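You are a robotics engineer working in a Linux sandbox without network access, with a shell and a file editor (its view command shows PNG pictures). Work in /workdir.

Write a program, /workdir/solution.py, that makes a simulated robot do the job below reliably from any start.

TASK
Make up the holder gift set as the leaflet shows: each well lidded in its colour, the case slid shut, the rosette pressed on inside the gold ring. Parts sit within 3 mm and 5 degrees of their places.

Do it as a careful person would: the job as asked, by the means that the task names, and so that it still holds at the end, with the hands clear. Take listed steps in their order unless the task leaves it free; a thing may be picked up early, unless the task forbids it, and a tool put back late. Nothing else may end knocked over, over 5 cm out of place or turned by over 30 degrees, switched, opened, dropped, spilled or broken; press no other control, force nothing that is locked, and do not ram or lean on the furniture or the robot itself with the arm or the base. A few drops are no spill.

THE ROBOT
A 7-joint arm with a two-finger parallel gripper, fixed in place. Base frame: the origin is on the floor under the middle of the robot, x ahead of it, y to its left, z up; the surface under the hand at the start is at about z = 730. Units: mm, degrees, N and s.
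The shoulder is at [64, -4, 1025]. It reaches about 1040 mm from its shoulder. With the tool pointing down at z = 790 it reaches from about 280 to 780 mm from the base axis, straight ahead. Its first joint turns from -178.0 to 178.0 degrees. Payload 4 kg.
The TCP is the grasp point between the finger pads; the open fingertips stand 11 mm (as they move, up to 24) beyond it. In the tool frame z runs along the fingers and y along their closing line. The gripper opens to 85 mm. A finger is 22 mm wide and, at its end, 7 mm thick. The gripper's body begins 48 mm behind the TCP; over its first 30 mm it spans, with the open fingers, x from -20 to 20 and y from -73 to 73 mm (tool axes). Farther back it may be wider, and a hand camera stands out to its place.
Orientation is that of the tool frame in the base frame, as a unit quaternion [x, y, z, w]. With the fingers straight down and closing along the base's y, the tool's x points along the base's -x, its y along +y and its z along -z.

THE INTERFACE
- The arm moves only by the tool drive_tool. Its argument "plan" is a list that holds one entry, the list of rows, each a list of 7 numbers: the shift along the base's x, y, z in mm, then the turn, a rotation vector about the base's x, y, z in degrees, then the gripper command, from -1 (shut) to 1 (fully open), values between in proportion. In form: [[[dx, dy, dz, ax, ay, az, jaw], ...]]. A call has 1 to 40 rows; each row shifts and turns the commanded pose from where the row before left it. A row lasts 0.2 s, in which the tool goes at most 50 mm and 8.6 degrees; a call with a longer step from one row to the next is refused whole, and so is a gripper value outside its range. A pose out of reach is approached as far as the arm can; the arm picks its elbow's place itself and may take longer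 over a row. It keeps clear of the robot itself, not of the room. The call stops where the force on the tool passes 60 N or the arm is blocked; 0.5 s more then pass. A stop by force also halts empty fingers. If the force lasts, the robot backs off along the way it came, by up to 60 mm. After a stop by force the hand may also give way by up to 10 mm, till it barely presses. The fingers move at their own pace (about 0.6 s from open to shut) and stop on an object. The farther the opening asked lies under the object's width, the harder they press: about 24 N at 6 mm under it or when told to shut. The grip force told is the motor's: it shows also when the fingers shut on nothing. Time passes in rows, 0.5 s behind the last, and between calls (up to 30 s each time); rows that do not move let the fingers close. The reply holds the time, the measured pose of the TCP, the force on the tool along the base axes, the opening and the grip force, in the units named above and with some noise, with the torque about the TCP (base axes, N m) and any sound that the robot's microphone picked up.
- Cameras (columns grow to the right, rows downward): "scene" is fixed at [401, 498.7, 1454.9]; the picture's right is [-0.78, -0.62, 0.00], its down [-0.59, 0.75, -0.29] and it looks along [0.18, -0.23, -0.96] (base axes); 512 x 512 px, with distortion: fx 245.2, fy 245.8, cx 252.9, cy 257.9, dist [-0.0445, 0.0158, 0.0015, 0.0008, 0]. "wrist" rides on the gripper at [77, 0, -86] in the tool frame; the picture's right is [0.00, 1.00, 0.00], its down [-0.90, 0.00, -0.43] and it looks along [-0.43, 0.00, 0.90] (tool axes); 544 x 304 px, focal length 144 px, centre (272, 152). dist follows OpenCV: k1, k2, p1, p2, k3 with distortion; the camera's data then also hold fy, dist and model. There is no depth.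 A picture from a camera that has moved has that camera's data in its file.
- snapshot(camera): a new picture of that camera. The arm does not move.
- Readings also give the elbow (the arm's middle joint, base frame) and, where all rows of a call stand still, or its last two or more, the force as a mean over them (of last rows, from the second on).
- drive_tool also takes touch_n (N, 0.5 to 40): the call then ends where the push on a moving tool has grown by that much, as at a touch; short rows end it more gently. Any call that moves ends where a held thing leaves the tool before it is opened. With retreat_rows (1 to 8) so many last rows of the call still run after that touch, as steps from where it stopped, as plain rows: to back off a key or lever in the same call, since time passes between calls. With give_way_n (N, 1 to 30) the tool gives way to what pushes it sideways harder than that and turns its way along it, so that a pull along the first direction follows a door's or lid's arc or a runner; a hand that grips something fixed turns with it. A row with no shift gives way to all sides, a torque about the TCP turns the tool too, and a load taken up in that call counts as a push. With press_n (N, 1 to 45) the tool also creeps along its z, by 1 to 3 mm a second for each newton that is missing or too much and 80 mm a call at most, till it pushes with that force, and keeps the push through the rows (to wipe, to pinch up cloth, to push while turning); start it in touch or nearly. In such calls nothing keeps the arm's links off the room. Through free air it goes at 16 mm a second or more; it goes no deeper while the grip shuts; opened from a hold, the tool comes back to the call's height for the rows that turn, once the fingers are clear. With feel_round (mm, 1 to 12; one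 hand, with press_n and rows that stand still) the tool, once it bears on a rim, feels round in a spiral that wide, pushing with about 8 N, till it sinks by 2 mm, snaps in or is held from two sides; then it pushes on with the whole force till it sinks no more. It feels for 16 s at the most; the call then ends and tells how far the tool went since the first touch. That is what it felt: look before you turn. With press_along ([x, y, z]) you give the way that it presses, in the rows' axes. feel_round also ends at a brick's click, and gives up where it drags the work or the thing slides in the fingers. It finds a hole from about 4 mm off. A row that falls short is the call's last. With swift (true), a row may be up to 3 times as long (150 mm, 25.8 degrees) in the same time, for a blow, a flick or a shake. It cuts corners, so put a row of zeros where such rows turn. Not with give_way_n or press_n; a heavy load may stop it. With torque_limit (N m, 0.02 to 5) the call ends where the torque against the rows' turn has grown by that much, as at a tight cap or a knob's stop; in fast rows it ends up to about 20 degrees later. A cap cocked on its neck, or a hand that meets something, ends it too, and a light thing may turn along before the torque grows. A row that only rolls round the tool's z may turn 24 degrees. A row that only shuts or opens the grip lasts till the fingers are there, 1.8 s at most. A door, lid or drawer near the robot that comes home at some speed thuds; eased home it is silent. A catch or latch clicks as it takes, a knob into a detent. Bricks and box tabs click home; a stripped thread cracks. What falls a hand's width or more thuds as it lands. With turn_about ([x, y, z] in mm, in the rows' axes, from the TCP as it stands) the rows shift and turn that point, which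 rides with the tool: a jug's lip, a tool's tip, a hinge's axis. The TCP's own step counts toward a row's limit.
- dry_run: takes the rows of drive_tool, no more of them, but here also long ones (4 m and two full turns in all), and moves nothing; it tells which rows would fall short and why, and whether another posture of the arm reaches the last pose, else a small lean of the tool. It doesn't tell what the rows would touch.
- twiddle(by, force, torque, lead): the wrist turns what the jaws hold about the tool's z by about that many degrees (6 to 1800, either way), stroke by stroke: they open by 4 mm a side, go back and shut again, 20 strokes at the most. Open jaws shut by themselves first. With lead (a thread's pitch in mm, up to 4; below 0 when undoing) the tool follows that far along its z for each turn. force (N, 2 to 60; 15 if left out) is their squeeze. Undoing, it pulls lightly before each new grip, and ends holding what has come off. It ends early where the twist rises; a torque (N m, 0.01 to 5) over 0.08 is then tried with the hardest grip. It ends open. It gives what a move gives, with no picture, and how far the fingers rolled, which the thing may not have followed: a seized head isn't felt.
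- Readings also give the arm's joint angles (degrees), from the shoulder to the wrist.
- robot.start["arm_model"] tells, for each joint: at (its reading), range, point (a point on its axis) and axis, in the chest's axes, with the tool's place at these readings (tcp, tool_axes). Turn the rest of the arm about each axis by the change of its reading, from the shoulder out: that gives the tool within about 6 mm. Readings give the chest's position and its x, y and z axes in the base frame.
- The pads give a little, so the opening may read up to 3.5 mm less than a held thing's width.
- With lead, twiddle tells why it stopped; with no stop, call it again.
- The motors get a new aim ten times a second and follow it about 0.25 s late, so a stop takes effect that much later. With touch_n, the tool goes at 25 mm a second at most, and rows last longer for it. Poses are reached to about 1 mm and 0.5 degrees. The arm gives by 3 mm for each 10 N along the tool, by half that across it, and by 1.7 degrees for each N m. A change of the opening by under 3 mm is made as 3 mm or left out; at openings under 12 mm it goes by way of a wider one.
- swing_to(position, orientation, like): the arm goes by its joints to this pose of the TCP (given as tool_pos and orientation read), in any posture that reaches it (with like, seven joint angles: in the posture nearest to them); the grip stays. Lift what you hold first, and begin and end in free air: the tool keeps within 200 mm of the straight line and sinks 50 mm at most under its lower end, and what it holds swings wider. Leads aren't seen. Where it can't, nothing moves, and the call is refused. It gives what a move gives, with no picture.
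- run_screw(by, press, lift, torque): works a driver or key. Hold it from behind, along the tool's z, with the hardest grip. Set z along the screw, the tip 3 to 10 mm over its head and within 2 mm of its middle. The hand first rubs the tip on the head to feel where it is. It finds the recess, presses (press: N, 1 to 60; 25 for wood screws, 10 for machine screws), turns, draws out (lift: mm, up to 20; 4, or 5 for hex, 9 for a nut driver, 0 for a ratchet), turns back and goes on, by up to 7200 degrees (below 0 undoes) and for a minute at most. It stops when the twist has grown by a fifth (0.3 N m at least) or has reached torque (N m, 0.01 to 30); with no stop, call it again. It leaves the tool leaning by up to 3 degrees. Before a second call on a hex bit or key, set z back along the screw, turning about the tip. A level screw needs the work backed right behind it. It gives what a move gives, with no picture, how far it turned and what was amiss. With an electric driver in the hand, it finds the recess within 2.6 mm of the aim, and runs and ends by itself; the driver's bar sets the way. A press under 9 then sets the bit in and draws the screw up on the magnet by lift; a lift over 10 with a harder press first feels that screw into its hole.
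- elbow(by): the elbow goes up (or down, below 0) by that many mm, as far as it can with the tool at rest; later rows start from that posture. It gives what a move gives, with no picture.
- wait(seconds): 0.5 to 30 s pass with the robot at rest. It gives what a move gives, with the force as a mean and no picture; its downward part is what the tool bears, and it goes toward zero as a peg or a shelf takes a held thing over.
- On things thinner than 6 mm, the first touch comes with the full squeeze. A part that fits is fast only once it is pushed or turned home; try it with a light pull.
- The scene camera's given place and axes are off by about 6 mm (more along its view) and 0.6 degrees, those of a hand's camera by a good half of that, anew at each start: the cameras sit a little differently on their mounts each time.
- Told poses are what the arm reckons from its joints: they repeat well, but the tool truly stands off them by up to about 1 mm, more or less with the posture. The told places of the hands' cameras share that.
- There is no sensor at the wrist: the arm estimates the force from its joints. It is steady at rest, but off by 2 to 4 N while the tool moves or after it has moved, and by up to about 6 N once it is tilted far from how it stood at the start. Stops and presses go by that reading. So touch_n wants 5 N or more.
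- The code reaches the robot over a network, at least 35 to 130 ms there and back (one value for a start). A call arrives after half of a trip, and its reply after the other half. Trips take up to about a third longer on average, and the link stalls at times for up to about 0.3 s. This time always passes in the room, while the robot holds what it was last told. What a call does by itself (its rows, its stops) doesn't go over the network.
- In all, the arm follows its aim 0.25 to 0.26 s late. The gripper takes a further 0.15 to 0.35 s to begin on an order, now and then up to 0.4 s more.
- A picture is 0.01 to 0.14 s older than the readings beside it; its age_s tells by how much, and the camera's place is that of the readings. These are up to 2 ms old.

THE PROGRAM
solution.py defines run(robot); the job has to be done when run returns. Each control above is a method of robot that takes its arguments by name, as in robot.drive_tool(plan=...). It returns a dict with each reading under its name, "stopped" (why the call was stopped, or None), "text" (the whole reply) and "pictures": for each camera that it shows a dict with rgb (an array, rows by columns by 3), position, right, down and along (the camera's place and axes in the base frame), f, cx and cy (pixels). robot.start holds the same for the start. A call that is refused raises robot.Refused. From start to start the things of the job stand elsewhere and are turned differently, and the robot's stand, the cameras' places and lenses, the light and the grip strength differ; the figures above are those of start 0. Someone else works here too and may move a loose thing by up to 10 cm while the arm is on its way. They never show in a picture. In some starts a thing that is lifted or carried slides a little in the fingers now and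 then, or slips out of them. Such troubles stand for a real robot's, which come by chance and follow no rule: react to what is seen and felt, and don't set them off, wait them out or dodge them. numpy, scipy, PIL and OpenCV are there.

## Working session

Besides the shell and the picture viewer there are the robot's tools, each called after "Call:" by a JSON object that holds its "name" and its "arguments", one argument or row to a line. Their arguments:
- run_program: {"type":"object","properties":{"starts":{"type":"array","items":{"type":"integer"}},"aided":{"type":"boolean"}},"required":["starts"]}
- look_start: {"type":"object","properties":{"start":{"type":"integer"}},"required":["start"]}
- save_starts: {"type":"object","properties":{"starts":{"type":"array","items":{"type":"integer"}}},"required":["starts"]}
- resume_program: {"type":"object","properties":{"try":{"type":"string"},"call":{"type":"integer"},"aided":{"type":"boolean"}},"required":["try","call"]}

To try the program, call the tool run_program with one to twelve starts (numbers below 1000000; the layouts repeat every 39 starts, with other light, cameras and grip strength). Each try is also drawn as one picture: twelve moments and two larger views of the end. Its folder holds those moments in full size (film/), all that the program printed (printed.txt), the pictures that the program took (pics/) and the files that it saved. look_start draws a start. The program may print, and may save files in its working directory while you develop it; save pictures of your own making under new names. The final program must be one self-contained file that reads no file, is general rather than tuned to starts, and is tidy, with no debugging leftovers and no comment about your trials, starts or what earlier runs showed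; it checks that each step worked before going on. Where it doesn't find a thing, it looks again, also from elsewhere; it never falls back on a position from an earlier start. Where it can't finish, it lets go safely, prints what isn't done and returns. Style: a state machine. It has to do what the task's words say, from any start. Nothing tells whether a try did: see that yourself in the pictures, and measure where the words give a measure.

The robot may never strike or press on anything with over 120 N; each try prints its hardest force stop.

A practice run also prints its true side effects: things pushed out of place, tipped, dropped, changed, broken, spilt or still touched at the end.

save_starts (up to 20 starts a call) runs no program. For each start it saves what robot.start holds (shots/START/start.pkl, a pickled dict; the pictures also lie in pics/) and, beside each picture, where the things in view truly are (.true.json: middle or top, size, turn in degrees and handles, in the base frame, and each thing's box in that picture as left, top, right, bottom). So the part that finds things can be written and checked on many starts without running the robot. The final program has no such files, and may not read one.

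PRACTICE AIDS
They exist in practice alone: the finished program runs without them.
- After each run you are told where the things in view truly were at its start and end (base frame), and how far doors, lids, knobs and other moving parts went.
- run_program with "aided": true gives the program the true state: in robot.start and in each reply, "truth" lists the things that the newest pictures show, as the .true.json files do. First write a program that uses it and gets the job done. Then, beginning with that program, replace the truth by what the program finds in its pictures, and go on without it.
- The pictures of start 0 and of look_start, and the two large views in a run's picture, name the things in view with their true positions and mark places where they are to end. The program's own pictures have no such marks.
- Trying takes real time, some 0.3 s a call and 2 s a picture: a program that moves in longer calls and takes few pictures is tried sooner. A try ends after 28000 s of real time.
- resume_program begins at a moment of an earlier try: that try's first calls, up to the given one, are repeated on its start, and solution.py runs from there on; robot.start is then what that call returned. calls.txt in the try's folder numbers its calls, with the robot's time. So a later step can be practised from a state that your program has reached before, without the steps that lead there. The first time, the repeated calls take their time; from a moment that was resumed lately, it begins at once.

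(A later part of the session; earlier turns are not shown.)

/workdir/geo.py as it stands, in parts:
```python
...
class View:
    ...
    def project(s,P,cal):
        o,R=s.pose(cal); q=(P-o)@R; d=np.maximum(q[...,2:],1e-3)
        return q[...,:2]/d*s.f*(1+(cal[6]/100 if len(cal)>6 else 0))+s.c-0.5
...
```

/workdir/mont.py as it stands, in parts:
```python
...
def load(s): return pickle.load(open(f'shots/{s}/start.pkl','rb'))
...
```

View /workdir/view/v.png

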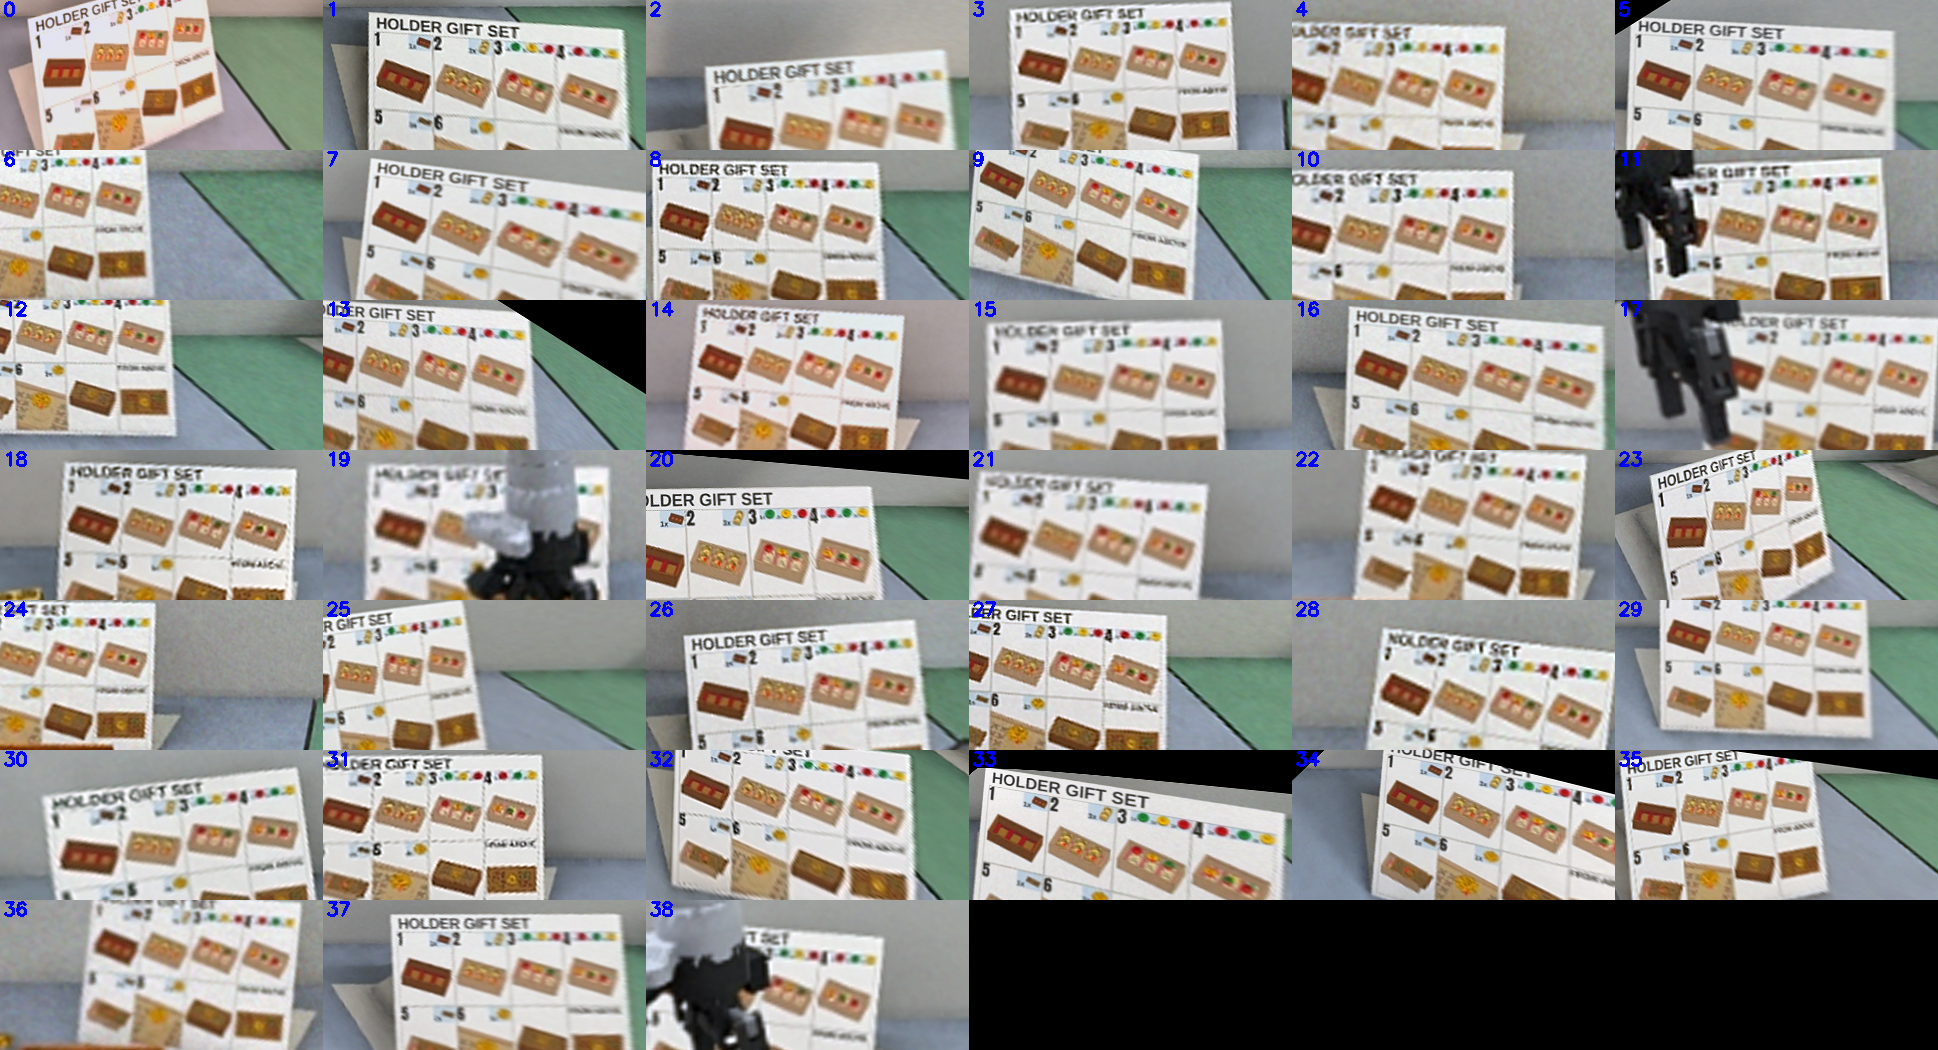

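```bash
cd /workdir; mkdir -p src
cat > src/a_head.py <<'E'
"""Make up the holder gift set: blocks into the case, a lid on each well, cover slid shut, rosette on.

The program is a state machine (see Job).  Everything is located with the hand camera, by fitting
edge models of the parts to its pictures.  Units: mm, degrees, N.
"""
import itertools

import cv2
import numpy as np
from scipy.optimize import least_squares
from scipy.spatial.transform import Rotation

X, Y, Z = np.eye(3)

# Robot
SHOULDER = np.array([60.0, 0.0, 1025.0])
WRIST_TO_TCP = 309.5
REACH = 716.0                 # wrist centre from the shoulder, with the elbow still bent
INNER_RADIUS = 330.0          # paths keep this far from the first joint's axis
MAX_ROLL = 150.0              # of the hand from the arm's heading, to stay within the last joint's range
CAMERA_AT = np.array([77.0, 0.0, -87.5])
FULL_OPENING = 85.0
TABLE = 730.0

E
cat > src/b_geom.py <<'E'

# ---------------------------------------------------------------- geometry

def wrap(angle, period=360.0):
    return (angle + period / 2) % period - period / 2


def turn(vector):
    return Rotation.from_rotvec(np.asarray(vector, float), degrees=True).as_matrix()


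def turn_of(matrix):
    return Rotation.from_matrix(matrix).as_rotvec(degrees=True)


def heading(vector):
    return float(np.degrees(np.arctan2(vector[1], vector[0])))


def bearing(point):
    """Direction of a point as seen from the shoulder."""
    return heading(point - SHOULDER)


def gap(a, b):
    """Level distance between two points."""
    return float(np.linalg.norm((a - b)[:2]))


class Pose:
    """A rigid placement: position p and axes R."""

    def __init__(self, p=(0, 0, 0), R=np.eye(3)):
        self.p = np.array(p, float)
        self.R = np.array(R, float)

    def __matmul__(self, other):
        return Pose(self(other.p), self.R @ other.R)

    def __call__(self, points):
        return np.asarray(points, float) @ self.R.T + self.p

    def inverse(self):
        return Pose(-self.p @ self.R, self.R.T)

    def shifted(self, shift):
        return Pose(self.p + shift, self.R)

    def nudged(self, step):
        """Shifted by step[:3] and turned by step[3:], both in the pose's own axes."""
        return self @ Pose(step[:3], turn(step[3:6]))

    @property
    def yaw(self):
        return heading(self.R[:, 0])

    @property
    def tilt(self):
        return float(np.degrees(np.arccos(np.clip(self.R[2, 2], -1, 1))))

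    def levelled(self, z=None):
        return flat(self.p[0], self.p[1], self.p[2] if z is None else z, self.yaw)


def flat(x, y, z, yaw=0.0):
    return Pose((x, y, z), turn(Z * yaw))


def hand_axes(yaw, pitch=0.0, lean=0.0):
    """Fingers down, camera on the side `yaw`; pitch tips the fingers that way, lean tips them along the jaws."""
    return turn(Z * yaw) @ turn(Y * -pitch) @ turn(X * (180 + lean))


def stretch(hand):
    """Distance of the wrist centre from the shoulder."""
    return float(np.linalg.norm(hand(Z * -WRIST_TO_TCP) - SHOULDER))


def roll_of(hand):
    return wrap(hand.yaw - bearing(hand.p))


def within_reach(hand):
    """The pose, drawn level toward the shoulder as far as the arm's length demands."""
    arm = hand(Z * -WRIST_TO_TCP) - SHOULDER
    level = np.hypot(arm[0], arm[1])
    excess = level - np.sqrt((REACH + 4) ** 2 - arm[2] ** 2)
    return hand.shifted(-max(excess, 0) / level * arm * (1, 1, 0))

E
cat > src/c_arm.py <<'E'

# ---------------------------------------------------------------- arm

class Arm:
    """Moves the hand and keeps track of the pose that it was told."""

    def __init__(self, robot):
        self.robot = robot
        self.reply = robot.start
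        self.aim = self.pose
        self.jaw = 1.0

    @property
    def pose(self):
        return Pose(self.reply["tool_pos"], Rotation.from_quat(self.reply["orientation"]).as_matrix())

    @property
    def opening(self):
        return self.reply["gripper_width"]

    @property
    def force(self):
        return np.array(self.reply["wrist_force"])

    def follow(self, poses, **options):
        """One row to each pose.  False if the arm was stopped or fell short."""
        for first in range(0, len(poses), 40):
            rows = []
            for pose in poses[first:first + 40]:
                rows.append([*map(float, pose.p - self.aim.p), *map(float, turn_of(pose.R @ self.aim.R.T)), self.jaw])
                self.aim = pose
            self.reply = self.robot.drive_tool(plan=[rows], **options)
            off = np.linalg.norm(self.pose.p - self.aim.p) > 9 or np.linalg.norm(turn_of(self.pose.R @ self.aim.R.T)) > 4
            if self.reply["stopped"] or off:
                self.aim = self.pose
                return False
        return True

    @staticmethod
    def path(start, goal, step, spin):
        """Poses from start to goal.  The hand rolls the way that its last joint allows."""
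        def tipping(pose):
            axis = np.cross(-Z, pose.R[:, 2])
            return axis / max(np.linalg.norm(axis), 1e-9) * (180 - pose.tilt)

        tips = [tipping(pose) for pose in (start, goal)]
        yaws = [heading((turn(-tip) @ pose.R)[:, 0]) for tip, pose in zip(tips, (start, goal))]
        yaws = [bearing(pose.p) + wrap(yaw - bearing(pose.p)) for yaw, pose in zip(yaws, (start, goal))]
        inner = min(INNER_RADIUS, gap(start.p, SHOULDER), gap(goal.p, SHOULDER))
        span = np.linalg.norm(goal.p - start.p)
        sweep = abs(yaws[1] - yaws[0]) + np.linalg.norm(tips[1] - tips[0])
        count = int(np.ceil(max(span / step, sweep / spin, 1)))
        shares = np.cumsum([0.35] + [1] * count + [0.35]) if count > 2 else np.arange(1.0, count + 1)
        poses = []
        for share in shares / shares[-1]:
            p = start.p + share * (goal.p - start.p)
            if span > 100:
                p[:2] = SHOULDER[:2] + (p - SHOULDER)[:2] * max(1, inner / gap(p, SHOULDER))
            tip, yaw = tips[0] + share * (tips[1] - tips[0]), yaws[0] + share * (yaws[1] - yaws[0])
            poses.append(Pose(p, turn(tip) @ hand_axes(yaw)))
        return poses

    def move(self, *goals, step=38.0, spin=8.0, **options):
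        poses, start = [], self.aim
        for goal in goals:
            poses += self.path(start, goal, step, spin)
            start = goal
        return self.follow(poses, **options)

    def set_jaws(self, opening):
        """The opening that the next rows ask for."""
        self.jaw = float(np.clip(2 * opening / FULL_OPENING - 1, -1, 1))

    def grip(self, opening):
        self.set_jaws(opening)
        self.follow([self.aim] * 3)

    def unwind(self, goal):
        """Go to a pose with the elbow up and the last joint in the middle of its range."""
        posture = [bearing(goal.p), 25.0, 0.0, 85.0, 0.0, 70.0, 0.0]
        try:
            self.reply = self.robot.swing_to(position=goal.p.tolist(), like=posture,
                                             orientation=Rotation.from_matrix(goal.R).as_quat().tolist())
            self.aim = self.pose if self.reply["stopped"] else goal
        except self.robot.Refused:
            self.move(goal)

E
cat > dev.py <<'E'

# ---- dev wrapper
import pickle as _pk
class _Rec:
    def __init__(s, r): s.r=r; s.start=r.start; s.Refused=r.Refused; s.log=[('start',{},r.start)]
    def __getattr__(s, n):
        def f(**kw):
            out=getattr(s.r,n)(**kw); s.log.append((n,kw,out)); return out
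        return f
_run=run
def run(robot):
    global REC
    REC=_Rec(robot)
    try: _run(REC)
    finally: _pk.dump(REC.log,open('log.pkl','wb'))
E
cat > exp1.py <<'E'

def overlook(target, yaw, height, pitch=22.0):
    while True:
        R = hand_axes(yaw, pitch)
        sight = R @ np.array([-0.64, 0, 0.77])
        hand = Pose(target - sight * height / -sight[2] - R @ CAMERA_AT, R)
        if stretch(hand) < REACH or pitch > 45: return within_reach(hand)
        pitch += 4

def run(robot):
    a=Arm(robot)
    a.move(within_reach(a.aim.shifted(Z*max(0,1040-a.aim.p[2]))))
    a.unwind(Pose(SHOULDER+turn(Z*35)@[470,0,-25],hand_axes(35,15)))
    r=robot.snapshot(camera='wrist')
    c=[t for t in r['truth'] if t['name'].startswith('pres')][0]
    C=flat(*c['centre'][:2],730,c['yaw'])
    for p,yaw,pitch in [((0,-70,190),0,20),((-30,-60,140),-80,0),((50,-70,150),80,0),((0,-40,125),0,12)]:
        a.move(within_reach(Pose(C(p),hand_axes(C.yaw+90+yaw,pitch)))); robot.snapshot(camera='wrist')
    for x,y in [(-330,120),(-300,-120),(0,-140),(330,-100),(300,80)]:
        ok=a.move(overlook(C((x,y,0)),C.yaw+90,330)); robot.snapshot(camera='wrist')
        if not ok: print(a.reply['text'])
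E
cat > build.py <<'E'
import sys,glob
parts=[open(f).read() for f in sorted(glob.glob('src/*.py'))]
extra=[open(f).read() for f in sys.argv[1:]]
open('solution.py','w').write(''.join(parts+extra))
open('sol.py','w').write(''.join(parts))
E
python3 build.py exp1.py dev.py
```

```text
(no output)
```

Call:
{"name": "run_program", "arguments": {
  "starts": [17,18,35,36,29,33,4,11],
  "aided": true
}}

```text
start 17: the program ran to its end; ended at 36 s after 21 calls; force stops 0; side effects: none; picture: runs/007_start17/film.png
truly, at the start (base frame, mm): waxed holder block middle [379.0, 486.0, 746.0], turned -122.0 degrees; waxed holder block middle [398.0, 243.0, 746.0], turned 29.0 degrees; waxed holder block middle [260.0, 328.0, 746.0], turned 171.0 degrees; knobbed lid middle [810.0, 14.0, 743.0], turned -45.0 degrees; knobbed lid middle [744.0, 61.0, 743.0], turned -65.0 degrees; knobbed lid middle [567.0, 21.0, 743.0], turned 124.0 degrees; knobbed lid middle [479.0, 162.0, 743.0], turned -66.0 degrees; knobbed lid middle [525.0, 101.0, 743.0], turned -32.0 degrees; knobbed lid middle [628.0, 62.0, 743.0], turned -40.0 degrees; sliding fretwork lid middle [718.0, -73.0, 752.0], turned -45.0 degrees; stick-on rosette middle [408.0, 381.0, 740.0], turned -133.0 degrees
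truly, at the end (base frame, mm): waxed holder block middle [379.0, 486.0, 746.0], turned -122.0 degrees; waxed holder block middle [398.0, 243.0, 746.0], turned 29.0 degrees; waxed holder block middle [260.0, 328.0, 746.0], turned 171.0 degrees; knobbed lid middle [810.0, 14.0, 743.0], turned -45.0 degrees; knobbed lid middle [744.0, 61.0, 743.0], turned -65.0 degrees; knobbed lid middle [567.0, 21.0, 743.0], turned 124.0 degrees; knobbed lid middle [479.0, 162.0, 743.0], turned -66.0 degrees; knobbed lid middle [525.0, 101.0, 743.0], turned -32.0 degrees; knobbed lid middle [628.0, 62.0, 743.0], turned -40.0 degrees; sliding fretwork lid middle [718.0, -73.0, 752.0], turned -45.0 degrees; stick-on rosette middle [408.0, 381.0, 740.0], turned -133.0 degrees; leaflet middle [874.0, 393.0, 863.0], turned -51.0 degrees; presentation case middle [631.0, 250.0, 766.0], turned -45.0 degrees

start 18: the program ran to its end; ended at 36 s after 21 calls; force stops 0; side effects: none; picture: runs/007_start18/film.png
truly, at the start (base frame, mm): waxed holder block middle [590.0, 610.0, 746.0], turned -29.0 degrees; waxed holder block middle [425.0, 537.0, 746.0], turned 76.0 degrees; waxed holder block middle [392.0, 255.0, 746.0], turned -35.0 degrees; knobbed lid middle [489.0, 168.0, 743.0], turned -40.0 degrees; knobbed lid middle [351.0, 346.0, 743.0], turned -73.0 degrees; knobbed lid middle [561.0, 63.0, 743.0], turned -36.0 degrees; knobbed lid middle [500.0, 459.0, 743.0], turned -70.0 degrees; knobbed lid middle [589.0, 208.0, 743.0], turned -25.0 degrees; knobbed lid middle [618.0, 118.0, 743.0], turned 106.0 degrees; sliding fretwork lid middle [757.0, 55.0, 747.0], turned 64.0 degrees; stick-on rosette middle [342.0, 581.0, 740.0], turned -25.0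 degrees; wooden collar middle [206.0, 519.0, 754.0], turned -49.0 degrees; narrow ribbon reel middle [165.0, 560.0, 763.0], turned 130.0 degrees; narrow ribbon reel middle [124.0, 601.0, 763.0], turned 130.0 degrees; narrow ribbon reel middle [83.0, 642.0, 763.0], turned 130.0 degrees; presentation case middle [631.0, 320.0, 766.0], turned -45.0 degrees
truly, at the end (base frame, mm): waxed holder block middle [590.0, 610.0, 746.0], turned -29.0 degrees; waxed holder block middle [392.0, 255.0, 746.0], turned -35.0 degrees; knobbed lid middle [489.0, 168.0, 743.0], turned -40.0 degrees; knobbed lid middle [351.0, 346.0, 743.0], turned -73.0 degrees; knobbed lid middle [561.0, 63.0, 743.0], turned -36.0 degrees; knobbed lid middle [589.0, 208.0, 743.0], turned -25.0 degrees; knobbed lid middle [618.0, 118.0, 743.0], turned 106.0 degrees; sliding fretwork lid middle [757.0, 55.0, 747.0], turned 64.0 degrees; leaflet middle [822.0, 407.0, 863.0], turned -49.0 degrees; presentation case middle [631.0, 320.0, 766.0], turned -45.0 degrees

start 35: the program ran to its end; ended at 36 s after 21 calls; force stops 0; side effects: none; picture: runs/007_start35/film.png
truly, at the start (base frame, mm): waxed holder block middle [291.0, 400.0, 746.0], turned 18.0 degrees; waxed holder block middle [507.0, 386.0, 746.0], turned 49.0 degrees; waxed holder block middle [428.0, 247.0, 746.0], turned -136.0 degrees; knobbed lid middle [468.0, 182.0, 743.0], turned -22.0 degrees; knobbed lid middle [542.0, 120.0, 743.0], turned -25.0 degrees; knobbed lid middle [595.0, 38.0, 743.0], turned -30.0 degrees; knobbed lid middle [555.0, 230.0, 743.0], turned -124.0 degrees; knobbed lid middle [629.0, 169.0, 743.0], turned -44.0 degrees; knobbed lid middle [643.0, 99.0, 743.0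], turned -51.0 degrees; sliding fretwork lid middle [818.0, -34.0, 751.0], turned -5.0 degrees; stick-on rosette middle [531.0, 535.0, 740.0], turned -35.0 degrees; wooden collar middle [242.0, 484.0, 754.0], turned -49.0 degrees; narrow ribbon reel middle [201.0, 525.0, 763.0], turned 130.0 degrees; narrow ribbon reel middle [160.0, 566.0, 763.0], turned 130.0 degrees
truly, at the end (base frame, mm): waxed holder block middle [291.0, 400.0, 746.0], turned 18.0 degrees; waxed holder block middle [507.0, 386.0, 746.0], turned 49.0 degrees; waxed holder block middle [428.0, 247.0, 746.0], turned -136.0 degrees; knobbed lid middle [468.0, 182.0, 743.0], turned -22.0 degrees; knobbed lid middle [542.0, 120.0, 743.0], turned -25.0 degrees; knobbed lid middle [595.0, 38.0, 743.0], turned -30.0 degrees; knobbed lid middle [555.0, 230.0, 743.0], turned -124.0 degrees; knobbed lid middle [629.0, 169.0, 743.0], turned -44.0 degrees; knobbed lid middle [643.0, 99.0, 743.0], turned -51.0 degrees; sliding fretwork lid middle [818.0, -34.0, 751.0], turned -5.0 degrees; stick-on rosette middle [531.0, 535.0, 740.0], turned -35.0 degrees; presentation case middle [667.0, 285.0, 766.0], turned -45.0 degrees; leaflet middle [804.0, 494.0, 863.0], turned -38.0 degrees

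start 36: the program ran to its end; ended at 35 s after 21 calls; force stops 0; side effects: none; picture: runs/007_start36/film.png
truly, at the start (base frame, mm): waxed holder block middle [261.0, 503.0, 746.0], turned 146.0 degrees; waxed holder block middle [471.0, 506.0, 746.0], turned 119.0 degrees; waxed holder block middle [414.0, 346.0, 746.0], turned 87.0 degrees; knobbed lid middle [353.0, 461.0, 743.0], turned 167.0 degrees; knobbed lid middle [708.0, -33.0, 743.0], turned 53.0 degrees; knobbed lid middle [480.0, 217.0, 743.0], turned -29.0 degrees; knobbed lid middle [594.0, 227.0, 743.0], turned -5.0 degrees; knobbed lid middle [298.0, 397.0, 743.0], turned 144.0 degrees; knobbed lid middle [537.0, 294.0, 743.0], turned 173.0 degrees; sliding fretwork lid middle [780.0, 137.0, 747.0], turned -40.0 degrees; stick-on rosette middle [582.0, 683.0, 740.0], turned 78.0 degrees; wooden collar middle [206.0, 590.0, 754.0], turned -49.0 degrees; narrow ribbon reel middle [165.0, 631.0, 763.0], turned 130.0 degrees; narrow ribbon reel middle [124.0, 672.0, 763.0], turned 130.0 degrees; narrow ribbon reel middle [83.0, 713.0, 763.0], turned 130.0 degrees; stop peg middle [14.0, 747.0, 758.0], turned -45.0 degrees
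truly, at the end (base frame, mm): waxed holder block middle [261.0, 503.0, 746.0], turned 146.0 degrees; waxed holder block middle [471.0, 506.0, 746.0], turned 119.0 degrees; waxed holder block middle [414.0, 346.0, 746.0], turned 87.0 degrees; knobbed lid middle [353.0, 461.0, 743.0], turned 167.0 degrees; knobbed lid middle [708.0, -33.0, 743.0], turned 53.0 degrees; knobbed lid middle [480.0, 217.0, 743.0], turned -29.0 degrees; knobbed lid middle [594.0, 227.0, 743.0], turned -5.0 degrees; knobbed lid middle [298.0, 397.0, 743.0], turned 144.0 degrees; knobbed lid middle [537.0, 294.0, 743.0], turned 173.0 degrees; sliding fretwork lid middle [780.0, 137.0, 747.0], turned -40.0 degrees; stick-on rosette middle [582.0, 683.0, 740.0], turned 78.0 degrees; leaflet middle [891.0, 471.0, 863.0], turned -54.0 degrees; presentation case middle [631.0, 391.0, 766.0], turned -45.0 degrees

start 29: the program ran to its end; ended at 39 s after 21 calls; force stops 0; side effects: none; picture: runs/007_start29/film.png
truly, at the start (base frame, mm): waxed holder block middle [415.0, 599.0, 746.0], turned -40.0 degrees; waxed holder block middle [442.0, 367.0, 746.0], turned 72.0 degrees; waxed holder block middle [499.0, 254.0, 746.0], turned -41.0 degrees; knobbed lid middle [362.0, 427.0, 743.0], turned -119.0 degrees; knobbed lid middle [568.0, 292.0, 743.0], turned -164.0 degrees; knobbed lid middle [583.0, 110.0, 743.0], turned -40.0 degrees; knobbed lid middle [636.0, 49.0, 743.0], turned 174.0 degrees; knobbed lid middle [623.0, 209.0, 743.0], turned 108.0 degrees; knobbed lid middle [863.0, 264.0, 743.0], turned -61.0 degrees; sliding fretwork lid middle [863.0, 32.0, 747.0], turned 139.0 degrees; stick-on rosette middle [478.0, 499.0, 740.0], turned 19.0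 degrees
truly, at the end (base frame, mm): waxed holder block middle [415.0, 599.0, 746.0], turned -40.0 degrees; waxed holder block middle [442.0, 367.0, 746.0], turned 72.0 degrees; waxed holder block middle [499.0, 254.0, 746.0], turned -41.0 degrees; knobbed lid middle [362.0, 427.0, 743.0], turned -119.0 degrees; knobbed lid middle [568.0, 292.0, 743.0], turned -164.0 degrees; knobbed lid middle [583.0, 110.0, 743.0], turned -40.0 degrees; knobbed lid middle [636.0, 49.0, 743.0], turned 174.0 degrees; knobbed lid middle [623.0, 209.0, 743.0], turned 108.0 degrees; knobbed lid middle [863.0, 264.0, 743.0], turned -61.0 degrees; sliding fretwork lid middle [863.0, 32.0, 747.0], turned 139.0 degrees; stick-on rosette middle [478.0, 499.0, 740.0], turned 19.0 degrees; leaflet middle [907.0, 466.0, 863.0], turned -47.0 degrees; presentation case middle [667.0, 356.0, 766.0], turned -45.0 degrees

start 33: the program ran to its end; ended at 38 s after 21 calls; force stops 0; side effects: none; picture: runs/007_start33/film.png
truly, at the start (base frame, mm): waxed holder block middle [274.0, 266.0, 746.0], turned -139.0 degrees; waxed holder block middle [321.0, 473.0, 746.0], turned 33.0 degrees; waxed holder block middle [408.0, 162.0, 746.0], turned 47.0 degrees; knobbed lid middle [422.0, 49.0, 743.0], turned 139.0 degrees; knobbed lid middle [618.0, 22.0, 743.0], turned -51.0 degrees; knobbed lid middle [527.0, -4.0, 743.0], turned -39.0 degrees; knobbed lid middle [503.0, 149.0, 743.0], turned 17.0 degrees; knobbed lid middle [395.0, 343.0, 743.0], turned -146.0 degrees; knobbed lid middle [526.0, 79.0, 743.0], turned 41.0 degrees; sliding fretwork lid middle [713.0, -131.0, 752.0], turned -31.0 degrees; stick-on rosette middle [512.0, 394.0, 740.0], turned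 -111.0 degrees; presentation case middle [596.0, 214.0, 766.0], turned -45.0 degrees; leaflet middle [732.0, 438.0, 863.0], turned -57.0 degrees
truly, at the end (base frame, mm): waxed holder block middle [274.0, 266.0, 746.0], turned -139.0 degrees; waxed holder block middle [321.0, 473.0, 746.0], turned 33.0 degrees; waxed holder block middle [408.0, 162.0, 746.0], turned 47.0 degrees; knobbed lid middle [422.0, 49.0, 743.0], turned 139.0 degrees; knobbed lid middle [618.0, 22.0, 743.0], turned -51.0 degrees; knobbed lid middle [527.0, -4.0, 743.0], turned -39.0 degrees; knobbed lid middle [503.0, 149.0, 743.0], turned 17.0 degrees; knobbed lid middle [395.0, 343.0, 743.0], turned -146.0 degrees; knobbed lid middle [526.0, 79.0, 743.0], turned 41.0 degrees; sliding fretwork lid middle [713.0, -131.0, 752.0], turned -31.0 degrees; stick-on rosette middle [512.0, 394.0, 740.0], turned -111.0 degrees; presentation case middle [596.0, 214.0, 766.0], turned -45.0 degrees; leaflet middle [732.0, 438.0, 863.0], turned -57.0 degrees

start 4: the program ran to its end; ended at 35 s after 21 calls; force stops 0; side effects: none; picture: runs/007_start4/film.png
truly, at the start (base frame, mm): waxed holder block middle [181.0, 561.0, 746.0], turned 13.0 degrees; waxed holder block middle [200.0, 300.0, 746.0], turned 72.0 degrees; waxed holder block middle [274.0, 250.0, 746.0], turned 37.0 degrees; knobbed lid middle [595.0, 152.0, 743.0], turned 99.0 degrees; knobbed lid middle [448.0, 13.0, 743.0], turned 126.0 degrees; knobbed lid middle [393.0, 146.0, 743.0], turned -32.0 degrees; knobbed lid middle [377.0, 243.0, 743.0], turned -17.0 degrees; knobbed lid middle [272.0, 414.0, 743.0], turned -55.0 degrees; knobbed lid middle [484.0, 124.0, 743.0], turned -56.0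 degrees; sliding fretwork lid middle [626.0, -68.0, 753.0], turned 137.0 degrees; stick-on rosette middle [361.0, 513.0, 740.0], turned 78.0 degrees; wooden collar middle [65.0, 519.0, 754.0], turned -49.0 degrees; narrow ribbon reel middle [24.0, 560.0, 763.0], turned 130.0 degrees; narrow ribbon reel middle [-17.0, 601.0, 763.0], turned 130.0 degrees; narrow ribbon reel middle [-58.0, 642.0, 763.0], turned 130.0 degrees
truly, at the end (base frame, mm): waxed holder block middle [181.0, 561.0, 746.0], turned 13.0 degrees; waxed holder block middle [200.0, 300.0, 746.0], turned 72.0 degrees; waxed holder block middle [274.0, 250.0, 746.0], turned 37.0 degrees; knobbed lid middle [595.0, 152.0, 743.0], turned 99.0 degrees; knobbed lid middle [448.0, 13.0, 743.0], turned 126.0 degrees; knobbed lid middle [393.0, 146.0, 743.0], turned -32.0 degrees; knobbed lid middle [377.0, 243.0, 743.0], turned -17.0 degrees; knobbed lid middle [272.0, 414.0, 743.0], turned -55.0 degrees; knobbed lid middle [484.0, 124.0, 743.0], turned -56.0 degrees; sliding fretwork lid middle [626.0, -68.0, 753.0], turned 137.0 degrees; stick-on rosette middle [361.0, 513.0, 740.0], turned 78.0 degrees; leaflet middle [723.0, 492.0, 863.0], turned -48.0 degrees; presentation case middle [490.0, 320.0, 766.0], turned -45.0 degrees

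start 11: the program ran to its end; ended at 39 s after 21 calls; force stops 0; side effects: none; picture: runs/007_start11/film.png
truly, at the start (base frame, mm): waxed holder block middle [287.0, 379.0, 746.0], turned 173.0 degrees; waxed holder block middle [482.0, 472.0, 746.0], turned 141.0 degrees; waxed holder block middle [426.0, 184.0, 746.0], turned 48.0 degrees; knobbed lid middle [354.0, 288.0, 743.0], turned 61.0 degrees; knobbed lid middle [615.0, 55.0, 743.0], turned -82.0 degrees; knobbed lid middle [568.0, 0.0, 743.0], turned -146.0 degrees; knobbed lid middle [546.0, 186.0, 743.0], turned -43.0 degrees; knobbed lid middle [511.0, 105.0, 743.0], turned -30.0 degrees; knobbed lid middle [479.0, 369.0, 743.0], turned 69.0 degrees; sliding fretwork lid middle [807.0, -57.0, 747.0], turned -12.0 degrees; stick-on rosette middle [418.0, 429.0, 740.0], turned 100.0 degrees; presentation case middle [631.0, 250.0, 766.0], turned -45.0 degrees
truly, at the end (base frame, mm): waxed holder block middle [482.0, 472.0, 746.0], turned 141.0 degrees; waxed holder block middle [426.0, 184.0, 746.0], turned 48.0 degrees; knobbed lid middle [615.0, 55.0, 743.0], turned -82.0 degrees; knobbed lid middle [568.0, 0.0, 743.0], turned -146.0 degrees; knobbed lid middle [546.0, 186.0, 743.0], turned -43.0 degrees; knobbed lid middle [511.0, 105.0, 743.0], turned -30.0 degrees; sliding fretwork lid middle [807.0, -57.0, 747.0], turned -12.0 degrees; stick-on rosette middle [418.0, 429.0, 740.0], turned 100.0 degrees; presentation case middle [631.0, 250.0, 766.0], turned -45.0 degrees; leaflet middle [797.0, 432.0, 863.0], turned -39.0 degrees
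```

```bash
cd /workdir; cat > dv.py <<'E'
import pickle,cv2,numpy as np,glob,json
def log(run): return pickle.load(open(f'runs/{run}/log.pkl','rb'))
def pics(run): return [o['pictures']['wrist'] for n,k,o in log(run) if n=='snapshot']
def grid(ims,cols,out='view/v.png',sc=1,label=True):
    ims=[cv2.resize(i,None,fx=sc,fy=sc,interpolation=cv2.INTER_CUBIC if sc>1 else cv2.INTER_AREA) for i in ims]
    h=max(i.shape[0] for i in ims);w=max(i.shape[1] for i in ims)
    ims=[np.pad(i,((0,h-i.shape[0]),(0,w-i.shape[1]),(0,0))) for i in ims]
    if label:
        for k,i in enumerate(ims): cv2.putText(i,str(label[k] if label is not True else k),(3,16),0,.55,(0,255,255),2)
    while len(ims)%cols: ims.append(ims[0]*0)
    cv2.imwrite(out,np.vstack([np.hstack(ims[i:i+cols]) for i in range(0,len(ims),cols)])[...,::-1])
E
python3 - <<'E'
from dv import *
a=[p['rgb'] for p in pics('007_start36')]
a+=[pics(f'007_start{s}')[8]['rgb'] for s in (35,11,4,29,17)]
grid(a,3,sc=1.1)
for n,k,o in log('007_start17')[:6]:
    if 'joint angles' in o: print(n,o['t'],o['joint angles'],o['stopped'])
E
```

```text
start 0.0 [120.2, -44.0, 80.6, 91.4, 43.5, 95.4, 142.0] None
drive_tool 1.2 [120.2, -44.0, 80.6, 91.4, 43.5, 95.4, 142.0] None
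swing_to 9.4 [21.5, 15.6, -16.9, 99.9, 6.6, 50.5, -5.8] None
drive_tool 11.4 [2.1, 31.3, -20.4, 95.1, 2.6, 37.4, 25.1] None
```

View /workdir/view/v.png

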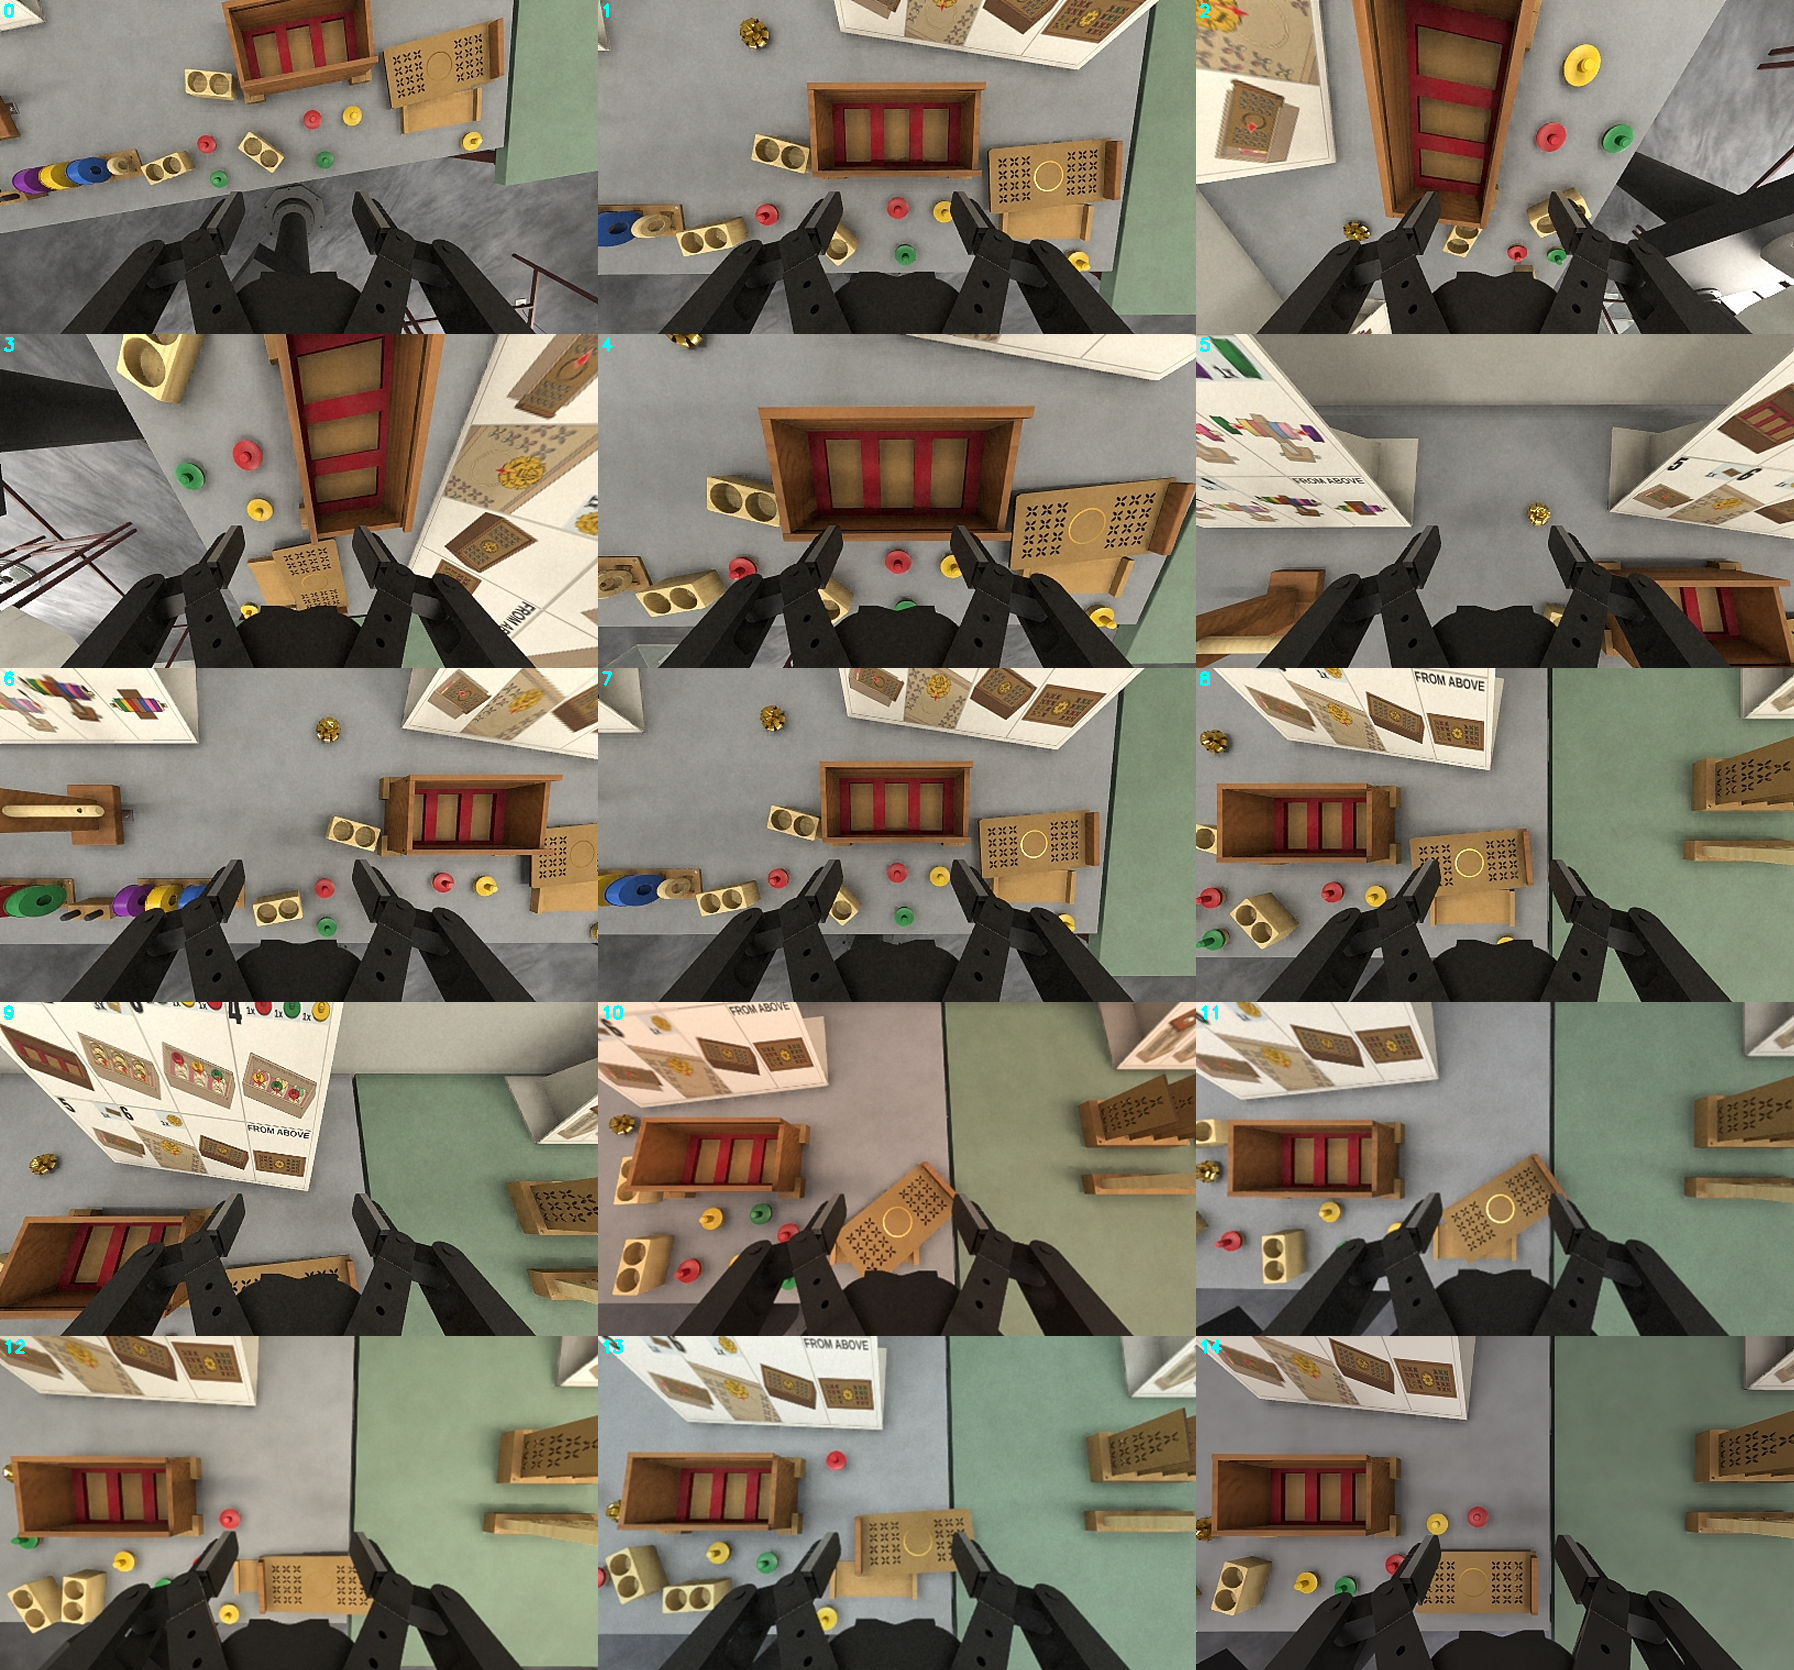

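```bash
cd /workdir; cat > cols.py <<'E'
from geo import *
import json,collections,colorsys
D=collections.defaultdict(list)
cal=np.zeros(7)
for s in range(40):
    st=pickle.load(open(f'shots/{s}/start.pkl','rb'));v=View(st['pictures']['wrist'])
    T=json.load(open(f'shots/{s}/pics/000_wrist.true.json'))['things']
    def samp(P):
        uv=v.project(np.array(P,float),cal)
        if uv[:,1].max()>178 or uv.min()<2 or uv[:,0].max()>541: return None
        return cv2.remap(v.img,uv[None,:,0].astype(np.float32),uv[None,:,1].astype(np.float32),cv2.INTER_LINEAR)[0]
    g=[]
    for t in T:
        if t['name'][:4] in('knob','stic'):
            c=samp([[t['centre'][0]+36*np.cos(a),t['centre'][1]+36*np.sin(a),730] for a in np.arange(0,6.28,.3)])
            if c is not None: g.append(c)
    if not g: continue
    g=np.vstack(g);g=g[np.ptp(g/np.median(g,0),axis=1)<.15];grey=np.median(g,0);D['grey'].append(grey)
    for t in T:
        n=t['name'][:4];c=np.array(t['centre']);R=Rot.from_euler('z',t['yaw'],degrees=True).as_matrix()
        if n in('knob','stic'): P=[[c[0]+r*np.cos(a),c[1]+r*np.sin(a),741] for a in np.arange(0,6.28,.3) for r in (6,12)]
        elif n=='waxe': P=[c+R@[x,y,17] for x in (-41,0,41) for y in (-16,16)]
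        elif n=='slid': P=[c+R@[x,y,-4] for x in (-80,-40,0,40,80) for y in (-50,50)]
        else: continue
        k=samp(P)
        if k is None: continue
        k=k/grey;m=np.median(k,0)
        if n=='knob': n='green' if m[1]>m[0] else 'red' if m[1]<.55*m[0] else 'yellow'
        h,sa,va=colorsys.rgb_to_hsv(*m);D[n].append([*m,(h*360+90)%360-90,sa,va,k[:,1].std()/k[:,1].mean()])
np.set_printoptions(precision=2,suppress=True,linewidth=150)
for k,v in D.items(): v=np.array(v);print(k,len(v));print(np.percentile(v,[2,50,98],axis=0))
E
python3 cols.py
```

```text
grey 35
[[103.51 104.29 100.71]
 [146.09 144.29 141.07]
 [175.71 177.31 178.19]]
waxe 74
[[ 1.17  1.04  0.84 36.58  0.21  1.17  0.01]
 [ 1.59  1.48  1.11 43.48  0.31  1.59  0.04]
 [ 1.84  1.61  1.22 56.9   0.38  1.84  0.23]]
red 46
[[ 1.13  0.33  0.36 -2.55  0.52  1.13  0.17]
 [ 1.27  0.44  0.47 -1.85  0.65  1.27  0.25]
 [ 1.38  0.61  0.63 -0.84  0.74  1.38  0.44]]
yellow 48
[[ 1.29  1.04  0.27 44.01  0.61  1.29  0.06]
 [ 1.5   1.27  0.42 46.19  0.73  1.5   0.11]
 [ 1.7   1.38  0.58 52.58  0.82  1.7   0.23]]
green 46
[[  0.37   0.83   0.49 130.85   0.37   0.83   0.08]
 [  0.48   0.95   0.58 132.72   0.5    0.95   0.13]
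 [  0.66   1.07   0.75 134.99   0.56   1.07   0.27]]
stic 30
[[ 0.67  0.51  0.12 39.1   0.53  0.67  0.16]
 [ 0.87  0.66  0.22 40.82  0.74  0.87  0.3 ]
 [ 1.04  0.86  0.48 42.38  0.83  1.04  0.48]]
```

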